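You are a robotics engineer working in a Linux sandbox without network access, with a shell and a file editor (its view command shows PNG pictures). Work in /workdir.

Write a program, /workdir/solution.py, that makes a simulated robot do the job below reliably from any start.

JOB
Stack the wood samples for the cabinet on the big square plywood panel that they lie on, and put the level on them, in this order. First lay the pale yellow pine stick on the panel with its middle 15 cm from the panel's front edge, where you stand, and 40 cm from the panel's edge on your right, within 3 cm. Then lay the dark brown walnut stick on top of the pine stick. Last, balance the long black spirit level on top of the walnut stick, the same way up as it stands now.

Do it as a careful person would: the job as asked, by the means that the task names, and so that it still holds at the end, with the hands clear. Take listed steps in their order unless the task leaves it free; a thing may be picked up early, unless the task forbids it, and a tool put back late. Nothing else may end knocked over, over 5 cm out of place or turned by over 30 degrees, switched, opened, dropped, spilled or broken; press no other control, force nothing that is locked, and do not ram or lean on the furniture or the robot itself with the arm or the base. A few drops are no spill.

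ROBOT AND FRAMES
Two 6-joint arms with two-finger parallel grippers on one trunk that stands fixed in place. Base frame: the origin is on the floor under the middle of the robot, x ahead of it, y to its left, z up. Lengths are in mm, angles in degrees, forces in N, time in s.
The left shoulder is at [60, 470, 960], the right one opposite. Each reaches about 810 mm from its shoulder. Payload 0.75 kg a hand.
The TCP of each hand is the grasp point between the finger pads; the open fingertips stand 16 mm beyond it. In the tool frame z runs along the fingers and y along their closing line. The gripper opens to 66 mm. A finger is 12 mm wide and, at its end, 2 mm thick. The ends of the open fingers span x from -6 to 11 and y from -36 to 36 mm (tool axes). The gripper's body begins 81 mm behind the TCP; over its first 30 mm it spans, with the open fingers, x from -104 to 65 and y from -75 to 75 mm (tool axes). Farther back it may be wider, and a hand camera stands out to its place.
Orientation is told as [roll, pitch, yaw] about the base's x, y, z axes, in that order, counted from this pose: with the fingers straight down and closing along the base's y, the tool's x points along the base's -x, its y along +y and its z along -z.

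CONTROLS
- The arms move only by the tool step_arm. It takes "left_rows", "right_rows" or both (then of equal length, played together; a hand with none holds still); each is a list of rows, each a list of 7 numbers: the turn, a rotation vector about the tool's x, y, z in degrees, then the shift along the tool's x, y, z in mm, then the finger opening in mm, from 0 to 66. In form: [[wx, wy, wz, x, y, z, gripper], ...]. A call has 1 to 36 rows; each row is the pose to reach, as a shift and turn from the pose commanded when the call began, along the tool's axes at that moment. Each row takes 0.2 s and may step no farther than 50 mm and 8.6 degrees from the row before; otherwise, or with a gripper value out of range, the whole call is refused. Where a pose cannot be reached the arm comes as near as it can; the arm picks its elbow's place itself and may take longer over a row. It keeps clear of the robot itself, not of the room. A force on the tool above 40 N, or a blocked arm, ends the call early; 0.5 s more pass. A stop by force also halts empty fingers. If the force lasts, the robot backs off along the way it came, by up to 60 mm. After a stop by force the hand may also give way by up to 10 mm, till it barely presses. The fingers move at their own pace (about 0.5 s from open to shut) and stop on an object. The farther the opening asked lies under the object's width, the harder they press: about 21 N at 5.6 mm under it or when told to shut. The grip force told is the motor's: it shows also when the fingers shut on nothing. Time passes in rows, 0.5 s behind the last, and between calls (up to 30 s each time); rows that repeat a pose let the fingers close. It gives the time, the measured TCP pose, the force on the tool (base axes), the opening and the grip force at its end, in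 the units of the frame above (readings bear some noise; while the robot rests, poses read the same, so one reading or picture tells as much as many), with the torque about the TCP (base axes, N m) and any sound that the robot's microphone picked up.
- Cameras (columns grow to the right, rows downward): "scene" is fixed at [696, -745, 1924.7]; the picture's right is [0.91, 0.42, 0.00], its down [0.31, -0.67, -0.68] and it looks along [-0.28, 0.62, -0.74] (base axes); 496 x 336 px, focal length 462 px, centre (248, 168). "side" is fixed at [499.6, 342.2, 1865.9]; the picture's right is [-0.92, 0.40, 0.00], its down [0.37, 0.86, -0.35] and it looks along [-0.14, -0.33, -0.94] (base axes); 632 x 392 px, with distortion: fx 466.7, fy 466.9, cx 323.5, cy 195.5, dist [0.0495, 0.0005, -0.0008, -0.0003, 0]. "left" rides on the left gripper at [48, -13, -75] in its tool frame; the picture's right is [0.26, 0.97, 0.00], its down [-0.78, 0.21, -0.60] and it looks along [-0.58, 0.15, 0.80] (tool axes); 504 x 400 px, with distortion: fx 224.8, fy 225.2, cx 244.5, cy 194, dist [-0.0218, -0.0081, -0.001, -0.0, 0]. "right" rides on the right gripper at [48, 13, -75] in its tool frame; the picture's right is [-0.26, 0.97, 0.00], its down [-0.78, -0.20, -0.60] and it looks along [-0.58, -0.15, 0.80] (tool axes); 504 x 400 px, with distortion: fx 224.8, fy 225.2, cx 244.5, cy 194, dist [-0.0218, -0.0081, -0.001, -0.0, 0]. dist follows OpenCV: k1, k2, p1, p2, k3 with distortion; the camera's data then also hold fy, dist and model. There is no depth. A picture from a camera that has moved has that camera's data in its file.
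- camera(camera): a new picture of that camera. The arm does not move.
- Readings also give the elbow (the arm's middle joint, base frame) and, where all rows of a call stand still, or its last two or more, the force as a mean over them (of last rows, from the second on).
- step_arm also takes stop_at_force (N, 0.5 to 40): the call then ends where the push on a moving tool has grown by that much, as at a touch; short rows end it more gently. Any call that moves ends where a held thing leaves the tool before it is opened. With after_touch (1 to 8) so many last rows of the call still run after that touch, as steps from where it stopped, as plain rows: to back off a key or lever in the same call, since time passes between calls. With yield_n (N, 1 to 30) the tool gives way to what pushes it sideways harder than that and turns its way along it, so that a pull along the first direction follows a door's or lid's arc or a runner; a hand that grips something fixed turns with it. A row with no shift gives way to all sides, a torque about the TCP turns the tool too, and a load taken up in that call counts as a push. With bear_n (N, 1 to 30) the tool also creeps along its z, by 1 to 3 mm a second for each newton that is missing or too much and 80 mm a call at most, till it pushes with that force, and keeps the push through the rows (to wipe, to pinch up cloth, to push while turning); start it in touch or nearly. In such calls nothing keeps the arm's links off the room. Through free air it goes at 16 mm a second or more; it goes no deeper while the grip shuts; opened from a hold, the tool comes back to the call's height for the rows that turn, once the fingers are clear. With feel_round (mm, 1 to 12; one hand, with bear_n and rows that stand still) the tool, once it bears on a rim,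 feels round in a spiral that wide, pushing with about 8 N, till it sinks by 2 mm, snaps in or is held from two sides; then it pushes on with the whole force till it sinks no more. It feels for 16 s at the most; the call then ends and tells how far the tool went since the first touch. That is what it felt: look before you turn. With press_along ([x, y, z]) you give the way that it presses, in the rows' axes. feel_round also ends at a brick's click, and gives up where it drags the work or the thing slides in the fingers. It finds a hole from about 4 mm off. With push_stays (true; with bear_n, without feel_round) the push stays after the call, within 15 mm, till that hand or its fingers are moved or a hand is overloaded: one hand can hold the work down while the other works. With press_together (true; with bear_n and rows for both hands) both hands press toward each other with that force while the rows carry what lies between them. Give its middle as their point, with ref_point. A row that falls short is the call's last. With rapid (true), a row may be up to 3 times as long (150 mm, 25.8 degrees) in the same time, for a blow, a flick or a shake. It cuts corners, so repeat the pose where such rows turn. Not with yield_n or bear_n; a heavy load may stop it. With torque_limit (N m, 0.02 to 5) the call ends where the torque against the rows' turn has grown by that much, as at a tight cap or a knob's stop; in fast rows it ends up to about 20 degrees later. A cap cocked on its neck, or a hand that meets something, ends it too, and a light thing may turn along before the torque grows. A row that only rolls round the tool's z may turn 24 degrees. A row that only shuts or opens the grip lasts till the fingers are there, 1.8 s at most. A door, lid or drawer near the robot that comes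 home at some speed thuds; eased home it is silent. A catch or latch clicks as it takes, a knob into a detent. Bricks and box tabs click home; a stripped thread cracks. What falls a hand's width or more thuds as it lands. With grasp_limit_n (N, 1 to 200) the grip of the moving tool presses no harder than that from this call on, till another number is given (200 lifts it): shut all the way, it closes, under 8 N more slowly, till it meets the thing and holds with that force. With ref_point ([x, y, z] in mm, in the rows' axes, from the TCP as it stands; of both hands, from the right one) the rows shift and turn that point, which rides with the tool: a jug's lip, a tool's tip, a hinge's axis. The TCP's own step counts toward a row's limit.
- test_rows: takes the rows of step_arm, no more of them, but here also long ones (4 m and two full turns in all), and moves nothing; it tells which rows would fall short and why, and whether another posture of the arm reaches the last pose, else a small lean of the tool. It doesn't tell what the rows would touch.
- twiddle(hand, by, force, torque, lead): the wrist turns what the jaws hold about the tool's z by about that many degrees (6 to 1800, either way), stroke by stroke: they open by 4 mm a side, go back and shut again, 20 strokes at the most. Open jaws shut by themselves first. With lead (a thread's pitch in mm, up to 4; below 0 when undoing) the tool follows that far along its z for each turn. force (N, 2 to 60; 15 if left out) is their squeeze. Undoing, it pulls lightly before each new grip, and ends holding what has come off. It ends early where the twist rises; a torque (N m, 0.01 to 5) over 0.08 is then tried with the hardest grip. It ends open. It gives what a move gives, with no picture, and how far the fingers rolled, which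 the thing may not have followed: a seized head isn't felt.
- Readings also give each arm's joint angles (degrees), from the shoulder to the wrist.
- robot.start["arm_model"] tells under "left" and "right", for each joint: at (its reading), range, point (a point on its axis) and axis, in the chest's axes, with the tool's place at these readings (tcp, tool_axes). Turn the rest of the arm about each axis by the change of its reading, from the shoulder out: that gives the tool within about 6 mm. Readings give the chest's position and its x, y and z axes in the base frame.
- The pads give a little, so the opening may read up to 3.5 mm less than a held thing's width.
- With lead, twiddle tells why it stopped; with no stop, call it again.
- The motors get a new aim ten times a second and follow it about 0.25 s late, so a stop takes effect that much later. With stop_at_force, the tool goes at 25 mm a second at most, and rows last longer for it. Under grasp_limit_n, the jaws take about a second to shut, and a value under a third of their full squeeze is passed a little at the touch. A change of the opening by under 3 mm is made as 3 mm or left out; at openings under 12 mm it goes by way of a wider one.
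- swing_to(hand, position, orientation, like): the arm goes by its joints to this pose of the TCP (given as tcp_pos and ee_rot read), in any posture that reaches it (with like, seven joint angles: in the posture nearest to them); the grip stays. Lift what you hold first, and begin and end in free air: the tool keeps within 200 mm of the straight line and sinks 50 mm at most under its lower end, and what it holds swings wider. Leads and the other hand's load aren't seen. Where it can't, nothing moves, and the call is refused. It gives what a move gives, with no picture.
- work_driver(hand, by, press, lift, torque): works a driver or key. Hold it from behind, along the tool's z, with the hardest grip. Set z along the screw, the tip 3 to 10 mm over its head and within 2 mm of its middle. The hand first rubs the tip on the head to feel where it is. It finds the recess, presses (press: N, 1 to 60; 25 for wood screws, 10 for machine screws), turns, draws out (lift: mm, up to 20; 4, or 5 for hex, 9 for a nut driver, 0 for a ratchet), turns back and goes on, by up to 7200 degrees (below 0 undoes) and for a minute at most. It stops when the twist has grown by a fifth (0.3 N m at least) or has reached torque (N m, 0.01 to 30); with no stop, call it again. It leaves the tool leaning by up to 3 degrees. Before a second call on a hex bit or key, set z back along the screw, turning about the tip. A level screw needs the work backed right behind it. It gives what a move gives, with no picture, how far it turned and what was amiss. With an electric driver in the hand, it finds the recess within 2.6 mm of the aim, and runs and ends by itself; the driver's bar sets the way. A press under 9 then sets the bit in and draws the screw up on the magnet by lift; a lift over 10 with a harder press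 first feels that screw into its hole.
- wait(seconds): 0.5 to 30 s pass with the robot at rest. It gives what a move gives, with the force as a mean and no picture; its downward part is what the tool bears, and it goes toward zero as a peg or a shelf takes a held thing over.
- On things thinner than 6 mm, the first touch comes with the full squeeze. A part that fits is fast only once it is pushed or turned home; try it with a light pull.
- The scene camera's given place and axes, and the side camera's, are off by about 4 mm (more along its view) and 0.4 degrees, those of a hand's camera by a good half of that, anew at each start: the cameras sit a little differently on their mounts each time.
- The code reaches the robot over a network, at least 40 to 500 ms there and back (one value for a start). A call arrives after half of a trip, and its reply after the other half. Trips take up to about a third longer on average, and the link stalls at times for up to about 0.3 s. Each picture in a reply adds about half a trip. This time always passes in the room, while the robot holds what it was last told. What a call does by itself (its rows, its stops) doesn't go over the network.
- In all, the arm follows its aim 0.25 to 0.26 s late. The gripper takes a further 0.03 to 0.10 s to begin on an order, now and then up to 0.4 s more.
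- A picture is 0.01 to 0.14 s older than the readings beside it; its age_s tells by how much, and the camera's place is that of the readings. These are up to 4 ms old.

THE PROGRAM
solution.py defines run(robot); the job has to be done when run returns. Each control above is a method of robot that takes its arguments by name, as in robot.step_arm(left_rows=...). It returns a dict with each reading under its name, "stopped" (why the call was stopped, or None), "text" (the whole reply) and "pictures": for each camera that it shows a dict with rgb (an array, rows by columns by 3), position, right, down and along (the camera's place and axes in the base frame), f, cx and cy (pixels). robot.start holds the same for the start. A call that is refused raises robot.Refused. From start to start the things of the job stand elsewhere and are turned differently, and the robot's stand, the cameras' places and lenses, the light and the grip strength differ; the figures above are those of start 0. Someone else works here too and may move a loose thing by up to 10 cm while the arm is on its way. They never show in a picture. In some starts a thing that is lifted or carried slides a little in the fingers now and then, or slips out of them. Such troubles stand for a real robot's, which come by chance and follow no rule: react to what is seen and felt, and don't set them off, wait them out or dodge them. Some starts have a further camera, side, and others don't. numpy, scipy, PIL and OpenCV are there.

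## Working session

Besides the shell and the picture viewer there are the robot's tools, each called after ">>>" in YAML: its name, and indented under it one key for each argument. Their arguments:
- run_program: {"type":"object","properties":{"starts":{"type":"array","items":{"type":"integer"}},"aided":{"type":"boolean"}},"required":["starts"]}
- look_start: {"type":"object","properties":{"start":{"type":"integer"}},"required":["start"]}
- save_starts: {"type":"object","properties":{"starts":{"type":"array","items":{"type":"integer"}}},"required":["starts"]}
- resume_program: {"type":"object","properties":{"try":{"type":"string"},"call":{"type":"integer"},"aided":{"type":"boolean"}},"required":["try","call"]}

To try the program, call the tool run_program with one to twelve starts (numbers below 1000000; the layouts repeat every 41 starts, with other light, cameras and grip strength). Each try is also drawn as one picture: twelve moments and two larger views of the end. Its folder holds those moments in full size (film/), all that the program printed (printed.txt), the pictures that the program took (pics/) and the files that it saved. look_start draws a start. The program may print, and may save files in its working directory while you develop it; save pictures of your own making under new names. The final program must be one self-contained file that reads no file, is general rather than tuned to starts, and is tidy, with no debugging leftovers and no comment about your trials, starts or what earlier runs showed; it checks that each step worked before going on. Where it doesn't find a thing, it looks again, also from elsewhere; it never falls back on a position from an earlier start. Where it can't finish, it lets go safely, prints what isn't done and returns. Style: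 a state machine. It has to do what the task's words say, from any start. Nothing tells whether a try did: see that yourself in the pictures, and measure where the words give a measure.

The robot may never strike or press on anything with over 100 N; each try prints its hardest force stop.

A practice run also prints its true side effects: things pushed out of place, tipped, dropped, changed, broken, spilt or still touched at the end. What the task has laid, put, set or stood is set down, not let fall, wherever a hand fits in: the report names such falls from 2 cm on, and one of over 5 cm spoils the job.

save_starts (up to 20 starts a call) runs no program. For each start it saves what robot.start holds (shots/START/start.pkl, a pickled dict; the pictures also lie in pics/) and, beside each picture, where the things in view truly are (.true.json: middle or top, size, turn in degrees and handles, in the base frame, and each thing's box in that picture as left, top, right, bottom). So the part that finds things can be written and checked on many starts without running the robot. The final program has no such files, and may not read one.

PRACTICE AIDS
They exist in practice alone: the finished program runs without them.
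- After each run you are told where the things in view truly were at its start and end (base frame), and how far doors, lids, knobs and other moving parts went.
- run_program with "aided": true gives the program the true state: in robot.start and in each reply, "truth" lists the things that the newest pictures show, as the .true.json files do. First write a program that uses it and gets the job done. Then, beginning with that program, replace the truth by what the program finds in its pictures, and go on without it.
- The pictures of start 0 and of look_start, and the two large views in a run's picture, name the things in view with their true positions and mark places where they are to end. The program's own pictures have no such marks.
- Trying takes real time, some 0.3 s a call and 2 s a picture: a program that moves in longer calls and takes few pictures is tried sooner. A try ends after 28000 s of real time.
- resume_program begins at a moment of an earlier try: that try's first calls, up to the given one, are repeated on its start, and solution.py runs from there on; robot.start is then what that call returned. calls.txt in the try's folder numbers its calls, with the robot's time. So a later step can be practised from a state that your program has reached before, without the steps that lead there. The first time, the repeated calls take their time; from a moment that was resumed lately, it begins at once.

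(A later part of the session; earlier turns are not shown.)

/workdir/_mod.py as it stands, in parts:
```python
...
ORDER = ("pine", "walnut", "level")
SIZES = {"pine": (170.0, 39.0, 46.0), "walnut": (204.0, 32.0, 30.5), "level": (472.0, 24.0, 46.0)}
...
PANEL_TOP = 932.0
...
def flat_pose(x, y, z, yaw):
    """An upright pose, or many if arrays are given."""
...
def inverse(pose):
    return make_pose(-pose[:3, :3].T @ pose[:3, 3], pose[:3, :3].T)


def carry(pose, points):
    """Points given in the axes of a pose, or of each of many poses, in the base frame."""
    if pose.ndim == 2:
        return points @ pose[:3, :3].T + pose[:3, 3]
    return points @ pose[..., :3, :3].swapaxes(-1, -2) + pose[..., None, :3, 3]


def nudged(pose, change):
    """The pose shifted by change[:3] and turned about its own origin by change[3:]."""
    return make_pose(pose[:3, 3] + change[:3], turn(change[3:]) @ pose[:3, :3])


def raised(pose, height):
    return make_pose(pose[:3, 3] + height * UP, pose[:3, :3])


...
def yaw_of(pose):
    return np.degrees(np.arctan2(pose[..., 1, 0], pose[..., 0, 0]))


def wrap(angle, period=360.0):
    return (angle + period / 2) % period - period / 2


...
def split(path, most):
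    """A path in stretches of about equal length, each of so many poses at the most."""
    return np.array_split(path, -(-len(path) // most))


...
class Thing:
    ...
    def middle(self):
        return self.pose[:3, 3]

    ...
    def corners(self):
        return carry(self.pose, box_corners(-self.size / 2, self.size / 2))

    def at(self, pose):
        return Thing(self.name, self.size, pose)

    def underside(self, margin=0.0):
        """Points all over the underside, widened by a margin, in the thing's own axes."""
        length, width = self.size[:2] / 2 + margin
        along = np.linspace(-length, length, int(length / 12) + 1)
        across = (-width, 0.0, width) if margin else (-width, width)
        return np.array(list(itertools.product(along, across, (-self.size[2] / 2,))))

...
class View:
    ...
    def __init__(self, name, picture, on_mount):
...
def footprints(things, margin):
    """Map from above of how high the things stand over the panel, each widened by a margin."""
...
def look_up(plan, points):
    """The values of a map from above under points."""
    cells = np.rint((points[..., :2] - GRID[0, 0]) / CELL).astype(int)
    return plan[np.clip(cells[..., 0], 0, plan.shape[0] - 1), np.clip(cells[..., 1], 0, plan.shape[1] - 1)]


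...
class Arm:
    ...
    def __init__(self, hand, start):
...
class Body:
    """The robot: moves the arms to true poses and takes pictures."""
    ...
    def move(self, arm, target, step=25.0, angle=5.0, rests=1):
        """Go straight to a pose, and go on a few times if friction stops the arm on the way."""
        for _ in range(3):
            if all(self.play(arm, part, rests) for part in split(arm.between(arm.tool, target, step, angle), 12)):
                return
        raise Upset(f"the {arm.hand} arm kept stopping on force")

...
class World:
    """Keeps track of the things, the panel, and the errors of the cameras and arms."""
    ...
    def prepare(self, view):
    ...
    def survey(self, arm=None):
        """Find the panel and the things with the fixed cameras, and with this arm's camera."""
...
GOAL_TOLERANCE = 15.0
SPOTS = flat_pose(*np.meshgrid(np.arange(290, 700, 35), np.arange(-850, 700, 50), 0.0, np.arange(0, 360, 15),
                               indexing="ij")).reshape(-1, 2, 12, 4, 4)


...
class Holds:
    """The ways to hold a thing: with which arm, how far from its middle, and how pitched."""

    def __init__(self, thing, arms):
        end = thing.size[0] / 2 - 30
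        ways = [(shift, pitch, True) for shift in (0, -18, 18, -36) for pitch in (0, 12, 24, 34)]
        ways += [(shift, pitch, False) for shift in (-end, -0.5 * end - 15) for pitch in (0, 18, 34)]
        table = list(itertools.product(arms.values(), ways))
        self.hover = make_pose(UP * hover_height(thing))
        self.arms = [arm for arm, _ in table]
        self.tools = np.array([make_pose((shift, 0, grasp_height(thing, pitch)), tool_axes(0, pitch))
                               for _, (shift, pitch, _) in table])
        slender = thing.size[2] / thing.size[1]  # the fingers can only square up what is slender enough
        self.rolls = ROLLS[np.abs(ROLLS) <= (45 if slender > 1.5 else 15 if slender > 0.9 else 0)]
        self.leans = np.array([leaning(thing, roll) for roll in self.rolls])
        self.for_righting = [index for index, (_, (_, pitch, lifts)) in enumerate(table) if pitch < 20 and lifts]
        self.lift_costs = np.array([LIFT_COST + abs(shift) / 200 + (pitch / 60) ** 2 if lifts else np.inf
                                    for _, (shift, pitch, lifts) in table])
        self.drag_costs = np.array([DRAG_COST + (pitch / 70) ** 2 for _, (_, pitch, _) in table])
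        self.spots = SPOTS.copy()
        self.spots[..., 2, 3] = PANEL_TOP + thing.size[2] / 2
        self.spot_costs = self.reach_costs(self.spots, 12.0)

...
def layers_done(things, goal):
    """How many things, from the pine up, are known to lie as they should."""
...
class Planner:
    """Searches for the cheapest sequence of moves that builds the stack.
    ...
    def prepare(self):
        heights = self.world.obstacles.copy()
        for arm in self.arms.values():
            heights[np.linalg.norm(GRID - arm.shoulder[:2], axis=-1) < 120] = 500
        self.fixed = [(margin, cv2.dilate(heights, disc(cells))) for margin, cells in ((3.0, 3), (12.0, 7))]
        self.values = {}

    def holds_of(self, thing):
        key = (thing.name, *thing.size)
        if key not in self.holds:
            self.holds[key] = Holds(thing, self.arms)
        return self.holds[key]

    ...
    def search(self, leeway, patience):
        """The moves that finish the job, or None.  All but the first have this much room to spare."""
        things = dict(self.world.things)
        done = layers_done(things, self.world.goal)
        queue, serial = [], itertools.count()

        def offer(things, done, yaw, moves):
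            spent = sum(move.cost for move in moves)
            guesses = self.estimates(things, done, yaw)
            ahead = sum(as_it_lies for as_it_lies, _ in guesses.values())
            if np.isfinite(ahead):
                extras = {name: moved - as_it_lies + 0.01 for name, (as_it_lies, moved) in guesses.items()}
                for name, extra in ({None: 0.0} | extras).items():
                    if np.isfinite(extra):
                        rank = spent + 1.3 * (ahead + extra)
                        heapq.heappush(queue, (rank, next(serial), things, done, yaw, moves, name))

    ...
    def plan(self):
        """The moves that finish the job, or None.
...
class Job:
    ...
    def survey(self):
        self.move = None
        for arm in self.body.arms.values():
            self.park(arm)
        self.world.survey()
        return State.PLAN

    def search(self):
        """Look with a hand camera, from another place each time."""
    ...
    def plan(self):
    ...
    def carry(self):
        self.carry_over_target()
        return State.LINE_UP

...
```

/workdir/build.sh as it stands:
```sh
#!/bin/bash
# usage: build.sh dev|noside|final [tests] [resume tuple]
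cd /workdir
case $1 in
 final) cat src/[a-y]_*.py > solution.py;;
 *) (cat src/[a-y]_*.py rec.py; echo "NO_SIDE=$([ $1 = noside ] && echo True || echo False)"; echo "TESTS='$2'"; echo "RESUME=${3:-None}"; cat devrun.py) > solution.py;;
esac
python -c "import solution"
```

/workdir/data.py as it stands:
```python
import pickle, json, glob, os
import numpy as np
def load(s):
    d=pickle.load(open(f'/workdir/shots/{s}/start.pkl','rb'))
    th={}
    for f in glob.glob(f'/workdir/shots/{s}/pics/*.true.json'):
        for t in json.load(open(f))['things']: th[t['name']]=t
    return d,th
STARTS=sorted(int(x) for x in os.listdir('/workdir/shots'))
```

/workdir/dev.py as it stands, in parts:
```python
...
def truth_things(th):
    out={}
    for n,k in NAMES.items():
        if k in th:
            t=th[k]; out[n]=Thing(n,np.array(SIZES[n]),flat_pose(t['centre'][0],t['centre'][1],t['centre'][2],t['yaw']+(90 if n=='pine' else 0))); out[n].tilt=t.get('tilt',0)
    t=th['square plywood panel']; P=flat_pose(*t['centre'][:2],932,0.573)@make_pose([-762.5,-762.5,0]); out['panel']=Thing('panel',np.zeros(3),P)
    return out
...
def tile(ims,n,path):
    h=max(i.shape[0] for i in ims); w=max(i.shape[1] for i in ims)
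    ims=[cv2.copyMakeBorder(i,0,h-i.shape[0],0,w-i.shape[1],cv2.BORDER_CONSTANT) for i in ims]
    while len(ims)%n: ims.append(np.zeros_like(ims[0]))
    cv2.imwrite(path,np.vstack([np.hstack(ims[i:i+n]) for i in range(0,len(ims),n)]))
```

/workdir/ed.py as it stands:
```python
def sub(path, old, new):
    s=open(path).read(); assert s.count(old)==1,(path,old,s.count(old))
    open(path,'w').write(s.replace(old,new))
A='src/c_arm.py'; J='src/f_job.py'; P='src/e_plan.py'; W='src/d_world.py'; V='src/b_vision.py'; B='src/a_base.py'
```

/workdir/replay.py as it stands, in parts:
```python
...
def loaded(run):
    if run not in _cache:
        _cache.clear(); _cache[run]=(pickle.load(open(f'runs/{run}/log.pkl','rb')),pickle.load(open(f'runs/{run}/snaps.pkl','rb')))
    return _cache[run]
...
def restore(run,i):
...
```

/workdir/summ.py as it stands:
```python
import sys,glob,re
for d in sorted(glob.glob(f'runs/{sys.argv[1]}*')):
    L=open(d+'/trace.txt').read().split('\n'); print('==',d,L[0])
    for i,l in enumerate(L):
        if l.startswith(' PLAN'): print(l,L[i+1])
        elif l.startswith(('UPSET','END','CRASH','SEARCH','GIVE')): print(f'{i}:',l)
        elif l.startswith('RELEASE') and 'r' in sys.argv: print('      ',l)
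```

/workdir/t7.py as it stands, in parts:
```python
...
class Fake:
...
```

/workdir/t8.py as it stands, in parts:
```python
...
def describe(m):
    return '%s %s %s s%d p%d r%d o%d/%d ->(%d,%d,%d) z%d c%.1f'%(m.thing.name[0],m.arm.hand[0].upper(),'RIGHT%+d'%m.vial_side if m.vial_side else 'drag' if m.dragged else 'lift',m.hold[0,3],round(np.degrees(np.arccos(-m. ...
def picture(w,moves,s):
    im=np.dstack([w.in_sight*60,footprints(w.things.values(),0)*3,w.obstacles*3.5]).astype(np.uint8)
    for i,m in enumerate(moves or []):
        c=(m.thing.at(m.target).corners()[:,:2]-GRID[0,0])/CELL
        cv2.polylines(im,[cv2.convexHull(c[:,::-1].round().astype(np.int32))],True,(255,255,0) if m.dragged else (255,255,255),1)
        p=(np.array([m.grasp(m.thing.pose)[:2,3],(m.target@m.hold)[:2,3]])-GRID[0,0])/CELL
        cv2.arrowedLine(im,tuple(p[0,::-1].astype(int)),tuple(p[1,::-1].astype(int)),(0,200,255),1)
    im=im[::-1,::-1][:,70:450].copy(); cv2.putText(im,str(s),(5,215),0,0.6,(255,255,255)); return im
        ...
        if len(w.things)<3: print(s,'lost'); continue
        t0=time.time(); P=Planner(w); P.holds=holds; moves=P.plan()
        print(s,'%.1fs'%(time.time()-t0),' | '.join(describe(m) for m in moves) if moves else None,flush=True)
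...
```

```bash
cd /workdir && cat t7.py | head -40; cat t18.py; for r in 011_start16 014_start57; do python summ.py $r | cut -c1-150; done; cat bench.py
```

```text
import sys,time
from dev import *
np.set_printoptions(precision=1,suppress=True,linewidth=200)
class Fake:
    def __init__(s,d,cams): s.start=dict(d); s.start['pictures']={k:v for k,v in d['pictures'].items() if k in cams or k in HANDS}
    def camera(s,camera): return s.start
def world_of(s,cams):
    d,th=load(s); b=Body(Fake(d,cams)); w=World(b); w.survey(); return w,th
if __name__=='__main__':
    cams=sys.argv[1].split(','); ims=[]
    for s in STARTS:
        t0=time.time(); w,th=world_of(s,cams); T=truth_things(th)
        g=carry(T['panel'].pose,np.array([150,400,0.])); 
        print(s,'%.1fs'%(time.time()-t0),'corner',w.corner_seen,'goal',(w.goal-g)[:2],{n:((t.middle-T[n].middle)[:2].round().tolist(),round(float(wrap(yaw_of(t.pose)-yaw_of(T[n].pose),180)),1)) for n,t in w.things.items() if n in T},'LOST' if len(w.things)<3 else '')
        im=np.dstack([w.in_sight*70,footprints(w.things.values(),0)*4,w.obstacles*3.5]).astype(np.uint8)[::-1,::-1].copy()
        P=T['panel'].pose@make_pose([762.5-564,762.5-9,0]); c=(P[:2,3]-GRID[0,0])/CELL
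        cv2.rectangle(im,(int(474-c[1]-9),int(224-c[0]-4)),(int(474-c[1]+9),int(224-c[0]+4)),(255,255,255),1)
        cv2.putText(im,str(s),(5,215),0,0.6,(255,255,255)); ims.append(im[:,50:430])
    tile(ims,5,'v/a.png')
"""plans for layouts with one thing moved by up to 10 cm"""
import pickle
from t8 import *
from multiprocessing import Pool
HOLDS={}
def one(a):
    s,seed=a; cv2.setNumThreads(1); rng=np.random.default_rng(1000*seed+s)
    w,th=world_of(s,['scene','side']); name=ORDER[(s+seed)%3]; t=w.things[name]; P=Planner(w); P.holds=HOLDS
    others=np.maximum(w.obstacles,footprints([x for x in w.things.values() if x is not t],12))
    for _ in range(200):
        a=rng.uniform(0,6.283); d=rng.uniform(50,100)
        pose=flat_pose(t.middle[0]+d*np.cos(a),t.middle[1]+d*np.sin(a),t.middle[2],yaw_of(t.pose)+rng.uniform(-25,25))
        if not look_up(others,carry(pose,t.underside(2))).any() and P.on_panel(t,pose): break
    else: return f'{s} no spot'
    old=t.middle.copy(); t.pose=pose
    t0=time.time(); moves=P.plan()
    if not moves: pickle.dump((w.things,w.panel,w.obstacles,w.in_sight),open(f'v/noplan_{s}_{seed}.pkl','wb'))
    return f'{s} {seed} {name} {old[:2]}->{t.middle[:2]} {yaw_of(pose):.0f} {time.time()-t0:.0f}s '+(f'{len(moves)} moves' if moves else 'NONE')
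if __name__=='__main__':
    import pickle
    with Pool(2) as p:
        for r in p.imap(one,[(s,k) for k in map(int,sys.argv[1].split(',')) for s in STARTS]): print(r,flush=True)
== runs/011_start16 cameras ['scene', 'side']
 PLAN 11.1s     level L drag s-206 p18 r0 o54/54 (580,-26,-35)->(570,100,-30) z0 c1.0
 PLAN 3.8s     level L drag s-206 p0 r0 o54/54 (568,102,-30)->(395,50,-90) z0 c1.1
 PLAN 1.4s     pine L drag s-55 p34 r0 o66/66 (578,217,0)->(465,0,-90) z0 c1.6
 PLAN 1.5s     pine R lift s-36 p34 r0 o57/66 (467,-2,91)->(509,-31,59) z26 c2.3
 PLAN 0.8s     walnut R lift s-18 p34 r0 o62/62 (494,-234,6)->(512,-27,58) z72 c1.7
 PLAN 1.2s     walnut R lift s-36 p34 r0 o62/62 (513,-22,58)->(512,-26,58) z26 c1.6
 PLAN 1.9s     walnut R lift s-36 p34 r0 o62/62 (512,-24,57)->(512,-26,58) z26 c1.5
 PLAN 1.9s     level R drag s-206 p0 r0 o54/54 (397,49,91)->(395,50,90) z0 c0.9
 PLAN 1.2s     level L drag s-206 p0 r0 o54/54 (397,49,-88)->(395,50,-90) z0 c0.9
 PLAN 1.8s     level L drag s-206 p0 r0 o54/54 (398,49,-88)->(395,50,-90) z0 c0.9
 PLAN 1.1s     level R drag s-206 p0 r0 o54/54 (399,49,90)->(395,50,90) z0 c0.9
 PLAN 1.6s     level R drag s-206 p0 r0 o54/54 (399,49,90)->(395,50,90) z0 c0.9
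 PLAN 1.7s     level L drag s-206 p0 r0 o54/54 (399,49,-89)->(395,50,-90) z0 c0.9
 PLAN 1.3s     level R drag s-206 p0 r0 o54/54 (399,49,90)->(395,50,90) z0 c0.9
 PLAN 1.7s     level R drag s-206 p0 r0 o54/54 (399,49,90)->(395,50,90) z0 c0.9
 PLAN 1.6s     level R drag s-206 p0 r0 o54/54 (399,49,90)->(395,50,90) z0 c0.9
 PLAN 1.6s     level L drag s-206 p0 r0 o54/54 (400,49,-89)->(395,50,-90) z0 c0.9
 PLAN 1.8s     level R drag s-206 p0 r0 o54/54 (400,49,90)->(395,50,90) z0 c0.9
 PLAN 1.1s     level R drag s-206 p0 r0 o54/54 (399,49,90)->(395,50,90) z0 c0.9
 PLAN 1.3s     level R drag s-206 p0 r0 o54/54 (399,49,90)->(395,50,90) z0 c0.9
 PLAN 1.2s     level R drag s-206 p0 r0 o54/54 (399,50,90)->(395,50,90) z0 c0.9
 PLAN 1.0s     level R drag s-206 p0 r0 o54/54 (398,50,90)->(395,50,90) z0 c0.9
 PLAN 1.1s     level R drag s-206 p0 r0 o54/54 (399,50,90)->(395,50,90) z0 c0.9
 PLAN 1.1s     level R drag s-206 p0 r0 o54/54 (399,50,90)->(395,50,90) z0 c0.9
 PLAN 1.4s     level L drag s-206 p0 r0 o54/54 (399,50,-89)->(395,50,-90) z0 c0.9
 PLAN 1.2s     level R drag s-206 p0 r0 o54/54 (399,50,90)->(395,50,90) z0 c0.9
 PLAN 0.9s     level R drag s-206 p0 r0 o54/54 (398,50,90)->(395,50,90) z0 c0.9
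 PLAN 1.0s     level R drag s-206 p0 r0 o54/54 (398,50,90)->(395,50,90) z0 c0.9
 PLAN 1.5s     level R drag s-206 p0 r0 o54/54 (398,51,90)->(395,50,90) z0 c0.9
 PLAN 1.0s     level R drag s-206 p0 r0 o54/54 (398,51,90)->(395,50,90) z0 c0.9
1006: GIVE_UP 
1007: END moves 30 upsets 0
== runs/014_start57 cameras ['scene']
7: SEARCH 
 PLAN 22.9s     pine L lift s0 p34 r0 o66/66 (574,228,0)->(395,-50,-75) z86 c1.8
 PLAN 16.8s     level L drag s-206 p18 r0 o54/54 (577,-20,-35)->(535,150,-30) z0 c1.0
 PLAN 16.7s     pine R lift s0 p34 r0 o66/66 (393,-49,104)->(504,-29,59) z42 c1.5
 PLAN 8.3s     walnut R lift s-18 p34 r0 o62/62 (490,-230,6)->(503,-25,59) z87 c1.7
 PLAN 3.8s     level L lift s0 p24 r0 o54/54 (538,154,-29)->(395,50,-90) z117 c1.6
220: UPSET the left arm stopped: stopped in row 7 (left hand): the held thing left the tool; the commanded pose is now the measured one
 PLAN 1.3s     level L lift s-18 p34 r0 o54/54 (558,126,-28)->(395,50,-90) z42 c1.7
251: UPSET the level is not in the fingers
 PLAN 1.3s     level L lift s-18 p34 r0 o54/54 (560,125,-28)->(395,50,-90) z42 c1.7
275: UPSET the level is not in the fingers
 PLAN 1.3s     level L lift s-18 p34 r0 o54/54 (560,125,-28)->(395,50,-90) z42 c1.7
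300: UPSET the level is not in the fingers
 PLAN 1.2s     level L lift s-18 p34 r0 o54/54 (560,125,-28)->(395,50,-90) z42 c1.7
324: UPSET the level is not in the fingers
 PLAN 1.6s     level L lift s-18 p34 r0 o54/54 (560,125,-28)->(395,50,-90) z42 c1.7
348: UPSET the level is not in the fingers
 PLAN 1.3s     level L lift s-18 p34 r0 o54/54 (560,125,-28)->(395,50,-90) z42 c1.7
372: UPSET the level is not in the fingers
 PLAN 1.3s     level L lift s-18 p34 r0 o54/54 (560,125,-28)->(395,50,-90) z42 c1.7
396: UPSET the level is not in the fingers
 PLAN 1.2s     level L lift s-18 p34 r0 o54/54 (560,125,-28)->(395,50,-90) z42 c1.7
420: UPSET the level is not in the fingers
 PLAN 1.2s     level L lift s-18 p34 r0 o54/54 (560,125,-28)->(395,50,-90) z42 c1.7
447: UPSET the level is not in the fingers
 PLAN 2.1s     level L lift s-18 p34 r0 o54/54 (560,125,-28)->(395,50,-90) z42 c1.7
472: UPSET the level is not in the fingers
 PLAN 2.0s     level L lift s-18 p34 r0 o54/54 (560,125,-28)->(395,50,-90) z42 c1.7
498: UPSET the level is not in the fingers
 PLAN 1.6s     level L lift s-18 p34 r0 o54/54 (560,125,-28)->(395,50,-90) z42 c1.7
523: UPSET the level is not in the fingers
 PLAN 1.5s     level L lift s-18 p34 r0 o54/54 (560,125,-28)->(395,50,-90) z42 c1.7
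549: UPSET the level is not in the fingers
 PLAN 1.4s     level L lift s-18 p34 r0 o54/54 (560,125,-28)->(395,50,-90) z42 c1.7
576: UPSET the level is not in the fingers
585: GIVE_UP 
586: END moves 19 upsets 15
"""Chained replay of logged runs with the current vision code."""
import sys,glob,os,pickle,time,cv2
from replay import *
from multiprocessing import Pool
def chain(run,cams=None,upto=None,hook=None,limit=45):
    log,snaps=loaded(run)
    cams=cams or eval(open(f'runs/{run}/trace.txt').readline()[8:])
    rob=Replayer(log,0,cams); b=Body(rob); w=World(b); out=[]; at=1; sought=None; offset=None
    take=w.take
    def take2(names):
        v=take(names); w.views=v; w.clears=[x.clear.copy() for x in v]; w.cls=[{k:c.copy() for k,c in x.classes.items()} for x in v]; return v
    w.take=take2
    for i,(name,n,a,k,S) in enumerate(snaps[:limit]):
        for nm,kk,r in log[at:n]:
            if nm!='step_arm': continue
            h='left' if 'left_rows' in kk else 'right'; arm=b.arms[h]; g=kk[h+'_rows'][-1][6]
            if g>0 and arm.held:
                t=arm.held; arm.held=None; z=S['things'][t.name][1][2,3] if t.name in S['things'] else t.middle[2]
                t.pose=flat_pose(*t.middle[:2],z,yaw_of(t.pose))
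            for x in b.arms.values(): x.read(r)
            if g==0 and arm.opening>0 and sought in w.things and arm.grips(w.things[sought]): arm.take_up(w.things[sought])
            arm.opening=g
        at=n; rob.n=n; T=true_things(log,n); t0=time.time()
        if hook: hook(i,w,T)
        if name=='survey':
            w.survey(*[b.arms[x] for x in a]); flags=[x for x in ORDER if x not in w.things]; kind='S'
            if offset is None and len(w.things)==3 and T and len(T)==4: offset=np.mean([w.things[x].middle-T[x].middle for x in ORDER],0)*[1,1,0]
            names=list(w.things)
        else:
            sought=a[1]
            if sought not in w.things: out.append((run,i,'X',sought,[],None,0)); continue
            fixed=any(x[0]=='camera' and x[1]['camera']=='scene' for x in log[n:n+2])
            flags=w.look(b.arms[a[0]],w.things[sought],fixed); kind='H' if b.arms[a[0]].held else 'A' if fixed else 'B'; names=[sought]
        for x in names or [None]:
            e=None
            if x and T and x in T and offset is not None:
                e=np.r_[T[x].pose[:3,:3].T@(w.things[x].middle-T[x].middle-offset),wrap(yaw_of(w.things[x].pose)-yaw_of(T[x].pose),180),np.degrees(np.arccos(min(1,w.things[x].pose[2,2])))-T[x].tilt%90]
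            out.append((run,i,kind,x,flags,e,time.time()-t0))
        if i==upto:
            for v,c,cl in zip(w.views,w.clears,w.cls): v.clear=c; v.classes=cl
            return w,T,out
    return out
def job(a):
    cv2.setNumThreads(1); return chain(*a)
if __name__=='__main__':
    runs=[os.path.basename(d) for p in sys.argv[1].split(',') for d in sorted(glob.glob(f'runs/{p}*'))]
    cams=['scene'] if 'scene' in sys.argv else None
    with Pool(2) as p: res=sum(p.map(job,[(r,cams) for r in runs],1),[])
    pickle.dump(res,open('v/bench.pkl','wb'))
    seen=set()
    for run,i,kind,x,flags,e,dt in res:
        if flags and (run,i) not in seen: seen.add((run,i)); print('FLAG',run,i,kind,flags)
        if e is not None and (abs(e[0])>10 or abs(e[1])>5 or abs(e[2])>5.5 or abs(e[3])>3 or abs(e[4])>2.5): print('BIG',run,i,kind,x,e)
    for kind in 'SABH':
        for x in ORDER:
            E=np.array([e for r,i,k,n,f,e,dt in res if k==kind and n==x and e is not None])
            if len(E): print(kind,x,len(E),'rms',np.sqrt((E**2).mean(0)),'max',np.abs(E).max(0),'mean z %.1f'%E[:,2].mean())
    print('mean time',{k:round(np.mean([r[-1] for r in res if r[2]==k]),2) for k in 'SABH'})
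```

```bash
cd /workdir && export OMP_NUM_THREADS=1; ./build.sh final; python replay.py 025_start94 2,3 nocls | cut -c1-250; nproc
```

```text
2 look [] {'level': (array([643.6, -46.3, 955. ]), 73.4), 'walnut': (array([ 481.1, -176.7,  947.3]), 64.5), 'pine': (array([288.4, 140. , 955. ]), -1.0)}
    level [('left', [28.0, 27.0], np.float64(0.0)), ('scene', [44.0, 44.0], np.float64(0.0))]
    walnut [('left', [16.0, 11.0], np.float64(0.0)), ('scene', [36.0, 36.0], np.float64(0.0))]
    pine [('left', [76.0, 47.0], np.float64(0.0)), ('scene', [20.0, 11.0], np.float64(0.0))]
3 look [] {'level': (array([643.6, -45.6, 955. ]), 73.6), 'walnut': (array([ 481.1, -176.7,  947.3]), 64.5), 'pine': (array([288.4, 139.8, 955. ]), -0.5)}
    level [('left', [26.0, 26.0], np.float64(0.0))]
    walnut [('left', [0.0, 0.0], np.float64(0.0))]
    pine [('left', [86.0, 42.0], np.float64(0.0))]
1
```

View /workdir/v/a.png

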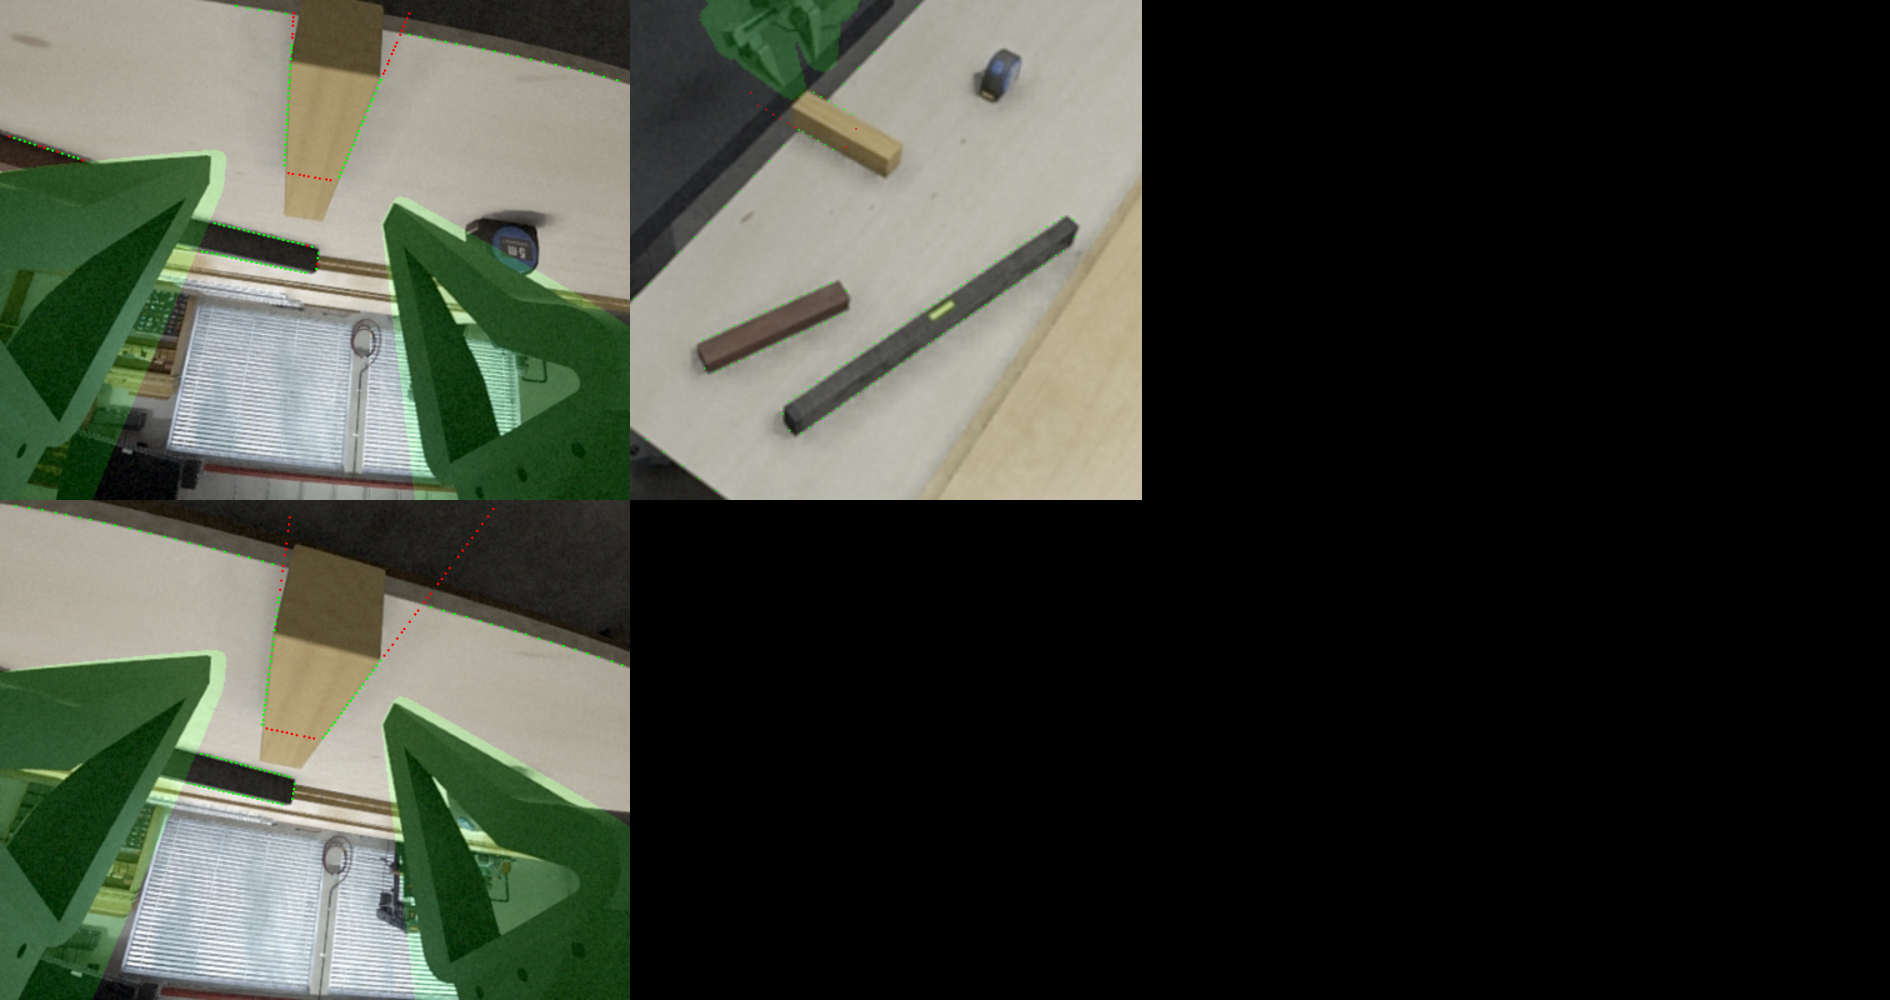

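```bash
cd /workdir && export OMP_NUM_THREADS=1; cat dev.py | head -60; cat > t31.py <<'E'
"""world of a run after a given survey, chained from the start (with obstacle map)"""
from replay import *
from t8 import describe,picture
import time
def world_at(run,upto):
    log,snaps=loaded(run)
    w=None
    for i,(name,n,a,k,S) in enumerate(snaps[:upto+1]):
        if name!='survey': continue
        w2,go,T,_=restore(run,i)
        if w is not None:
            for key in ('obstacles','in_sight','ever_seen','ever_free','taken','first_views','whites'): setattr(w2,key,getattr(w,key))
        go(); w=w2
    return w
if __name__=='__main__':
    run,i=sys.argv[1].split(':'); w=world_at(run,int(i))
    pickle.dump((w.things,w.panel,w.obstacles,w.in_sight),open(f'v/w_{run}_{i}.pkl','wb'))
    P=Planner(w); P.prepare(); ims=[]
    for leeway,pat in ((7,500),(3,500),(7,3000)):
        t0=time.time(); moves=P.search(leeway,pat); print(leeway,pat,'%.1fs'%(time.time()-t0),*[describe(m) for m in moves or []],sep='\n   ')
        ims.append(cv2.resize(picture(w,moves,0),None,fx=2,fy=2,interpolation=0))
    tile(ims,2,'v/a.png')
E
python t31.py 025_start98:1
```

```text
import glob
_src=''.join(open(f).read() for f in sorted(glob.glob('/workdir/src/[a-y]_*.py')))
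open('/workdir/_mod.py','w').write(_src)
from _mod import *
from data import *
NAMES={'pine':'pine offcut','walnut':'walnut offcut','level':'spirit level'}
def truth_things(th):
    out={}
    for n,k in NAMES.items():
        if k in th:
            t=th[k]; out[n]=Thing(n,np.array(SIZES[n]),flat_pose(t['centre'][0],t['centre'][1],t['centre'][2],t['yaw']+(90 if n=='pine' else 0))); out[n].tilt=t.get('tilt',0)
    t=th['square plywood panel']; P=flat_pose(*t['centre'][:2],932,0.573)@make_pose([-762.5,-762.5,0]); out['panel']=Thing('panel',np.zeros(3),P)
    return out
def draw(view,things,scale=2,cls=False):
    im=view.rgb[...,::-1].copy(); im=255*(im/255)**0.7
    if cls: im=255*np.dstack([view.classes['level']*0.7+view.classes['panel']*0.2,view.classes['pine']+view.classes['panel']*0.2+view.classes['vial'],view.classes['walnut']+view.classes['pine']+view.classes['panel']*0.2]).clip(0,1)
    im[...,1]+=40*(1-view.clear)
    im=cv2.resize(im.clip(0,255).astype(np.uint8),None,fx=scale,fy=scale,interpolation=cv2.INTER_LINEAR)
    for t in things:
        pts,px,n,_=outline(view,t,things)
        if not len(px): continue
        o,w=find_edges(view,t.name,px,n,3)
        for p,oo,ww in zip(px,o,w):
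            cv2.circle(im,tuple(np.round((p+0.5)*scale-0.5).astype(int)),3 if view.name in HANDS else 1,(0,255,0) if ww>0.3 and abs(oo)<1.6 else (0,0,255),-1)
    return im
def tile(ims,n,path):
    h=max(i.shape[0] for i in ims); w=max(i.shape[1] for i in ims)
    ims=[cv2.copyMakeBorder(i,0,h-i.shape[0],0,w-i.shape[1],cv2.BORDER_CONSTANT) for i in ims]
    while len(ims)%n: ims.append(np.zeros_like(ims[0]))
    cv2.imwrite(path,np.vstack([np.hstack(ims[i:i+n]) for i in range(0,len(ims),n)]))
7
   500
   13.7s
3
   500
   7.3s
   p L lift s0 p34 r0 o66/66 ->(395,-50,-75) z87 c1.8
   l L drag s-206 p18 r0 o54/54 ->(535,150,-30) z0 c1.0
   p R lift s0 p34 r0 o66/66 ->(502,-32,59) z42 c1.5
   w R lift s-18 p34 r0 o62/62 ->(502,-32,59) z87 c1.6
   l L lift s0 p24 r0 o54/54 ->(395,50,-90) z117 c1.6
   l R lift s-18 p34 r0 o54/54 ->(502,-32,59) z118 c2.2
7
   3000
   89.0s
   p L lift s0 p34 r0 o66/66 ->(395,-50,-75) z87 c1.8
   l L drag s-206 p18 r0 o54/54 ->(430,350,-75) z0 c1.2
   p R lift s0 p34 r0 o66/66 ->(502,-32,70) z42 c1.5
   w R lift s-18 p34 r0 o62/62 ->(502,-32,70) z87 c1.7
   l L drag s0 p0 r0 o54/54 ->(430,350,-90) z0 c0.9
   l L drag s-206 p34 r0 o54/54 ->(395,-200,-90) z0 c1.4
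   l R lift s-36 p34 r0 o54/54 ->(502,-32,70) z118 c1.8
```

View /workdir/v/a.png

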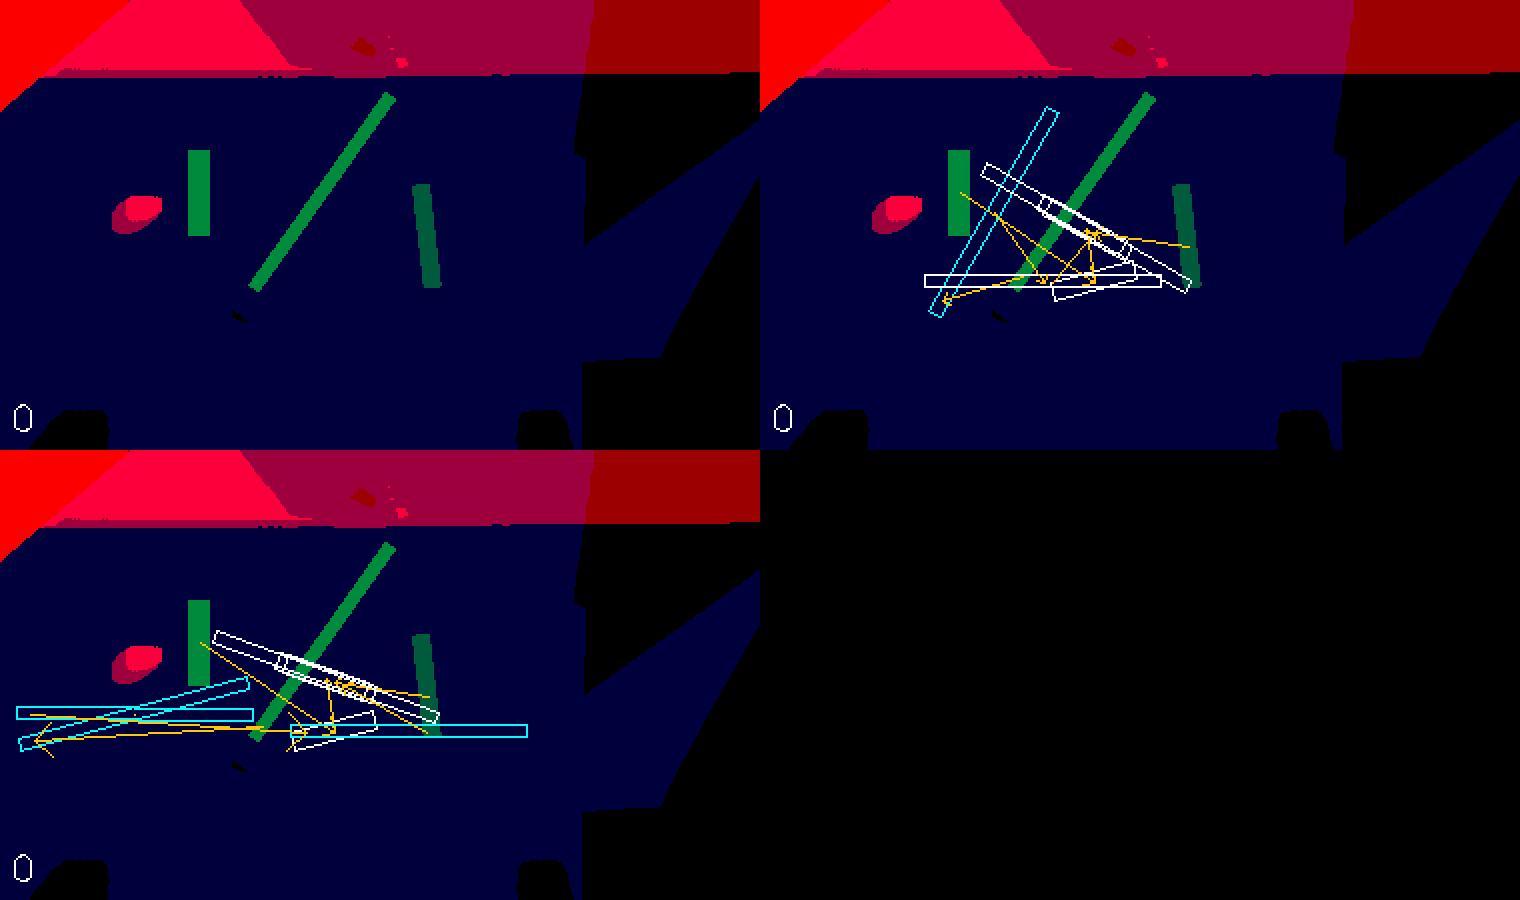

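```bash
cd /workdir && export OMP_NUM_THREADS=1; env -u OMP_NUM_THREADS nproc; cat data.py; python - <<'E'
from dev import *
for s in STARTS:
    d,th=load(s); T=truth_things(th); P=T['panel'].pose
    print(s,P[:2,3].round(),*['%s(%.0f,%.0f|%.0f)'%(n[0],*(T[n].middle-P[:3,3])[:2],wrap(yaw_of(T[n].pose),180)) for n in ORDER if n in T])
E
```

```text
2
import pickle, json, glob, os
import numpy as np
def load(s):
    d=pickle.load(open(f'/workdir/shots/{s}/start.pkl','rb'))
    th={}
    for f in glob.glob(f'/workdir/shots/{s}/pics/*.true.json'):
        for t in json.load(open(f))['things']: th[t['name']]=t
    return d,th
STARTS=sorted(int(x) for x in os.listdir('/workdir/shots'))
0 [ 259. -331.] p(138,531|0) w(108,305|5) l(335,369|-82)
1 [ 259. -431.] p(97,641|0) w(121,263|56) l(262,308|-82)
2 [ 309. -481.] p(242,688|0) w(159,274|-22) l(317,390|82)
3 [ 259. -431.] p(154,512|0) w(131,179|-60) l(291,498|83)
4 [ 259. -381.] p(107,649|0) w(107,313|55) l(302,297|-85)
5 [ 259. -431.] p(165,544|0) w(65,320|-46) l(291,411|-90)
6 [ 359. -431.] p(170,626|0) w(131,181|-16) l(194,454|11)
7 [ 359. -531.] p(88,608|0) w(138,340|15) l(306,385|88)
8 [ 359. -331.] p(136,473|0) w(102,223|-32) l(328,507|77)
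9 [ 259. -431.] p(106,581|0) w(130,267|-37) l(281,429|-90)
10 [ 259. -431.] p(112,689|0) w(84,216|54) l(317,438|-79)
11 [ 259. -431.] p(80,588|0) w(149,287|74) l(336,395|-86)
12 [ 309. -381.] p(68,522|0) w(177,208|64) l(341,337|73)
13 [ 309. -381.] p(208,485|0) w(224,277|-37) l(178,419|5)
14 [ 259. -431.] p(97,562|0) w(204,286|-77) l(323,419|-79)
15 [ 359. -531.] p(143,633|0) w(235,274|-87) l(173,341|87)
16 [ 359. -431.] p(215,651|0) w(131,198|6) l(217,406|-35)
17 [ 309. -481.] p(81,518|0) w(229,288|80) l(340,326|-86)
18 [ 259. -431.] p(250,689|0) w(100,344|-61) l(258,382|-89)
19 [ 309. -381.] p(104,504|0) w(197,172|88) l(312,457|80)
20 [ 309. -431.] p(149,682|0) w(116,374|54) l(303,433|-89)
21 [ 259. -431.] p(237,682|0) w(155,176|81) l(255,373|89)
22 [ 259. -381.] p(92,550|0) w(135,306|-35) l(332,460|-76)
23 [ 359. -531.] p(120,640|0) w(191,349|-44) l(340,415|-80)
24 [ 309. -481.] p(153,574|0) w(268,216|25) l(197,417|-24)
25 [ 259. -481.] p(62,525|0) w(113,292|4) l(321,424|-80)
26 [ 259. -831.] p(63,685|0) w(152,189|-76) l(279,352|-88)
27 [ 259. -481.] p(132,548|0) w(73,306|-78) l(313,497|-83)
28 [ 309. -381.] p(55,535|0) w(164,325|17) l(329,372|87)
29 [ 309. -431.] p(201,580|0) w(145,183|-3) l(165,385|-2)
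```

```bash
cd /workdir && export OMP_NUM_THREADS=1; cat > loop.py <<'E'
"""closed-loop planner test: python loop.py first last [v]; 0..29 known layouts, 100+ synthetic"""
import pickle,os,copy
from t8 import *
from multiprocessing import Pool
def base(s):
    f=f'v/base_{s}.pkl'
    d,th=load(s); w=World(Body(Fake(d,['scene','side'])))
    if not os.path.exists(f):
        w.survey(); pickle.dump(({n:(t.size,t.pose) for n,t in w.things.items()},w.panel.pose,w.obstacles,w.in_sight),open(f,'wb'))
    things,panel,w.obstacles,w.in_sight=pickle.load(open(f,'rb'))
    w.things={n:Thing(n,*v) for n,v in things.items()}; w.panel=Thing('panel',np.zeros(3),panel); w.corner_seen=True
    return w
def layout(k):
    if k<100: return base(k)
    rng=np.random.default_rng(k); s=int(rng.choice([6,16,8,7,23,12,13,17,19,20,24,29,2,0,1,4,25,9])); w=base(s); w.base=s
    P=w.panel.pose; far=P[0,3]>280
    while True:
        th={}
        for n,(x,y,yaw) in dict(level=((160,340),(300,510),(0,180)),pine=((55,250),(470,690),(0,0)),walnut=((65,270),(170,375),(0,180))).items():
            for _ in range(50):
                t=Thing(n,np.array(SIZES[n]),P@flat_pose(rng.uniform(*x),rng.uniform(*y),SIZES[n][2]/2,rng.uniform(*yaw)))
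                if not look_up(np.maximum(w.obstacles,footprints(th.values(),25)),carry(t.pose,t.underside(8))).any() and carry(inverse(P),t.corners())[:,0].min()>-75: th[n]=t; break
        if len(th)==3: break
    w.things=th; return w
def one(k):
    cv2.setNumThreads(1); rng=np.random.default_rng(k+5); w=layout(k); P=Planner(w); log=[]; times=[]; end='LONG'
    for n in range(16):
        if layers_done(w.things,w.goal)==3: end='ok'; break
        t0=time.process_time(); moves=P.plan(); times.append(time.process_time()-t0)
        if not moves: end='NONE'; break
        m=moves[0]; log.append(describe(m)+' [%d] %.0fs'%(len(moves),times[-1])); t=m.target
        if m.support: s=w.things[m.support]; t=flat_pose(*s.middle[:2],t[2,3],yaw_of(t)+wrap(yaw_of(s.pose)-yaw_of(t),180))
        sd=(4,4,2) if m.dragged else (2,2,1) if m.support else (3,3,1.2)
        e=rng.normal(0,sd); w.things[m.thing.name]=m.thing.at(nudged(t,np.array([e[0],e[1],0,0,0,e[2]])))
        for x in w.things.values(): x.pose=nudged(x.pose,np.r_[rng.normal(0,0.4,2),0,0,0,rng.normal(0,0.1)])
    return k,end,log,times,getattr(w,'base',k)
if __name__=='__main__':
    ks=[k for r in sys.argv[1].split(',') for k in (range(int(r.split('-')[0]),int(r.split('-')[1])+1) if '-' in r else [int(r)])]; R=[]
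    with Pool(2) as p:
        for k,end,log,times,b in p.imap(one,ks):
            R.append((end,len(log),sum(times),sum(' r0 ' not in l for l in log),sum('drag' in l for l in log)))
            if 'v' in sys.argv: print(k,b,end,*log,sep='\n    ',flush=True)
            elif end!='ok' or len(log)>7 or sum(times)>60: print(k,'base',b,end,len(log),'moves %.0fs'%sum(times),flush=True)
    ok=[r for r in R if r[0]=='ok']; print('ok',len(ok),'of',len(R),'moves %.2f'%np.mean([r[1] for r in ok]),'time %.1f'%np.mean([r[2] for r in R]),'rolled %.2f drags %.2f'%(np.mean([r[3] for r in ok]),np.mean([r[4] for r in ok])))
E
python -c "import dev"; time python loop.py 0-29 > v/loop_base.txt; cat v/loop_base.txt
```

```text
16 base 16 ok 7 moves 78s
ok 30 of 30 moves 4.77 time 7.9 rolled 0.57 drags 1.63
real	2m39.522s
user	5m6.385s
sys	0m0.580s
```

```bash
cd /workdir && export OMP_NUM_THREADS=1; time python loop.py 100-147 > v/loop_base2.txt; cat v/loop_base2.txt
```

```text
107 base 16 ok 6 moves 102s
ok 48 of 48 moves 4.83 time 8.8 rolled 0.31 drags 1.56
real	3m37.179s
user	7m6.847s
sys	0m0.928s
```

```bash
cd /workdir && export OMP_NUM_THREADS=1; python - <<'E'
from ed import *
sub('loop.py','rng.choice([6,16,8,7,23,12,13,17,19,20,24,29,2,0,1,4,25,9])','rng.choice([6,16,8,7,23,12,13,17,19,20,24,29,2,0,1,4,25,9] if k<200 else [6,16,16,8,20])')
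E
time timeout 570 python loop.py 200-229 > v/loop_base3.txt; cat v/loop_base3.txt
```

```text
209 base 8 ok 6 moves 83s
211 base 6 ok 7 moves 64s
212 base 6 ok 7 moves 70s
218 base 16 ok 7 moves 80s
228 base 8 ok 6 moves 72s
229 base 16 NONE 0 moves 72s
ok 29 of 30 moves 5.66 time 26.8 rolled 0.41 drags 2.07
real	6m58.680s
user	13m25.155s
sys	0m0.532s
```

```bash
cd /workdir && export OMP_NUM_THREADS=1; python - <<'E'
from ed import *
sub(P,'''SPOTS = flat_pose(*np.meshgrid(np.arange(290, 700, 35), np.arange(-850, 700, 50), 0.0, np.arange(0, 360, 15),
                               indexing="ij")).reshape(-1, 2, 12, 4, 4)
''','''SPOTS = flat_pose(*np.meshgrid(np.arange(32, 440, 35), np.arange(50, 1400, 50), 0.0, np.arange(0, 360, 15),
                               indexing="ij")).reshape(-1, 2, 12, 4, 4)  # on the panel, to put things aside
''')
sub(P,'def __init__(self, thing, arms):','def __init__(self, thing, arms, panel):')
sub(P,'''        self.spots = SPOTS.copy()
        self.spots[..., 2, 3] = PANEL_TOP + thing.size[2] / 2
''','''        self.spots = raised(panel.pose, thing.size[2] / 2) @ SPOTS
''')
sub(P,'Holds(thing, self.arms)','Holds(thing, self.arms, self.world.panel)')
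sub(P,'''        queue, serial = [], itertools.count()

        def offer(things, done, yaw, moves):
            spent = sum(move.cost for move in moves)
''','''        queue, serial, reached = [], itertools.count(), {}

        def offer(things, done, yaw, moves):
            spent = sum(move.cost for move in moves)
            loose = [(*things[name].middle, yaw_of(things[name].pose) % 180) for name in ORDER[done:]]
            state = (yaw, *np.round(loose).ravel())
            if spent > reached.get(state, np.inf) - 0.3:
                return
            reached[state] = spent
''')
E
sed -i 's/; P.holds=holds//' t8.py; sed -i 's/; P.holds=HOLDS//' t18.py
cat > t32.py <<'E'
from t31 import *
import cProfile,pstats
run,i=sys.argv[1].split(':'); w=world_at(run,int(i)); P=Planner(w); P.prepare()
for leeway,pat in eval(sys.argv[2]):
    n=[0,0]; st,cl=P.stacking,P.clearing; hist={}
    def s2(things,done,yaw): n[0]+=1; hist[('s',done)]=hist.get(('s',done),0)+1; return st(things,done,yaw)
    def c2(things,done,yaw,name): n[1]+=1; hist[(name[0],done)]=hist.get((name[0],done),0)+1; return cl(things,done,yaw,name)
    P.stacking,P.clearing=s2,c2
    t0=time.time(); pr=cProfile.Profile() if 'prof' in sys.argv else None
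    moves=pr.runcall(P.search,leeway,pat) if pr else P.search(leeway,pat)
    print(leeway,pat,'%.1fs'%(time.time()-t0),n,hist); print(*[describe(m) for m in moves or []],sep='\n')
    P.stacking,P.clearing=st,cl
    if pr: pstats.Stats(pr).sort_stats('cumtime').print_stats(16)
E
python t32.py 025_start98:1 "[(7,3000)]" prof | cut -c1-150; python t32.py 025_start98:32 "[(7,1000),(0,1000)]"
```

```text
7 3000 17.5s [96, 148] {('s', 0): 78, ('p', 0): 54, ('l', 0): 72, ('w', 0): 6, ('s', 1): 8, ('s', 2): 10, ('l', 2): 8, ('l', 1): 8}
p L lift s-36 p34 r0 o66/66 ->(384,-83,-89) z87 c2.1
l L drag s-206 p18 r0 o54/54 ->(522,167,-29) z0 c1.1
p R lift s0 p34 r0 o66/66 ->(502,-32,59) z42 c1.5
w R lift s-18 p34 r0 o62/62 ->(502,-32,59) z87 c1.6
l L lift s-18 p12 r0 o54/54 ->(383,66,-89) z117 c1.6
l R lift s-36 p34 r0 o54/54 ->(502,-32,59) z118 c1.7
         3975234 function calls in 17.476 seconds

   Ordered by: cumulative time
   List reduced from 208 to 16 due to restriction <16>

   ncalls  tottime  percall  cumtime  percall filename:lineno(function)
        1    0.010    0.010   17.477   17.477 /workdir/_mod.py:1464(search)
      148    0.002    0.000    8.782    0.059 /workdir/t32.py:7(c2)
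      148    0.004    0.000    8.780    0.059 /workdir/_mod.py:1362(clearing)
      148    0.576    0.004    8.726    0.059 /workdir/_mod.py:1368(shifting)
     1351    0.526    0.000    8.071    0.006 /workdir/_mod.py:1157(reach_costs)
      509    0.031    0.000    7.928    0.016 /workdir/_mod.py:1470(offer)
      379    0.037    0.000    7.867    0.021 /workdir/_mod.py:1299(estimates)
    60249    2.800    0.000    7.536    0.000 /workdir/_mod.py:716(slack)
     1206    0.041    0.000    7.108    0.006 /workdir/_mod.py:1293(source_costs)
    18711    0.438    0.000    3.008    0.000 /workdir/_mod.py:1190(clear)
    19917    1.852    0.000    2.813    0.000 /workdir/_mod.py:556(look_up)
    34087    1.737    0.000    1.745    0.000 /workdir/_mod.py:63(carry)
      493    0.039    0.000    1.593    0.003 /workdir/_mod.py:1312(complete)
    63951    0.466    0.000    1.341    0.000 /workdir/_mod.py:711(twist)


7 1000 23.2s [196, 244] {('s', 2): 79, ('l', 2): 77, ('w', 0): 23, ('l', 0): 66, ('s', 0): 46, ('s', 1): 71, ('l', 1): 66, ('w', 1): 9, ('p', 0): 3}
w R lift s-18 p34 r0 o62/62 ->(558,-132,60) z42 c1.5
p R lift s-18 p34 r0 o66/66 ->(500,-32,70) z42 c1.5
w R lift s-18 p34 r0 o62/62 ->(500,-32,70) z87 c1.6
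l L lift s0 p24 r0 o54/54 ->(382,15,-89) z117 c1.6
l R drag s-206 p0 r0 o54/54 ->(382,-34,90) z0 c0.9
l R lift s-36 p34 r0 o42/54 ->(500,-32,70) z118 c2.7
0 1000 4.8s [41, 49] {('s', 2): 33, ('l', 2): 32, ('w', 0): 5, ('l', 0): 8, ('s', 0): 4, ('s', 1): 4, ('l', 1): 4}
w R lift s-18 p34 r0 o62/62 ->(558,-132,60) z42 c1.5
p R lift s-18 p34 r0 o66/66 ->(500,-32,70) z42 c1.5
w R lift s-18 p34 r0 o62/62 ->(500,-32,70) z87 c1.6
l L lift s0 p24 r0 o54/54 ->(382,15,-89) z117 c1.6
l R lift s-18 p34 r0 o54/54 ->(500,-32,70) z118 c2.2
```

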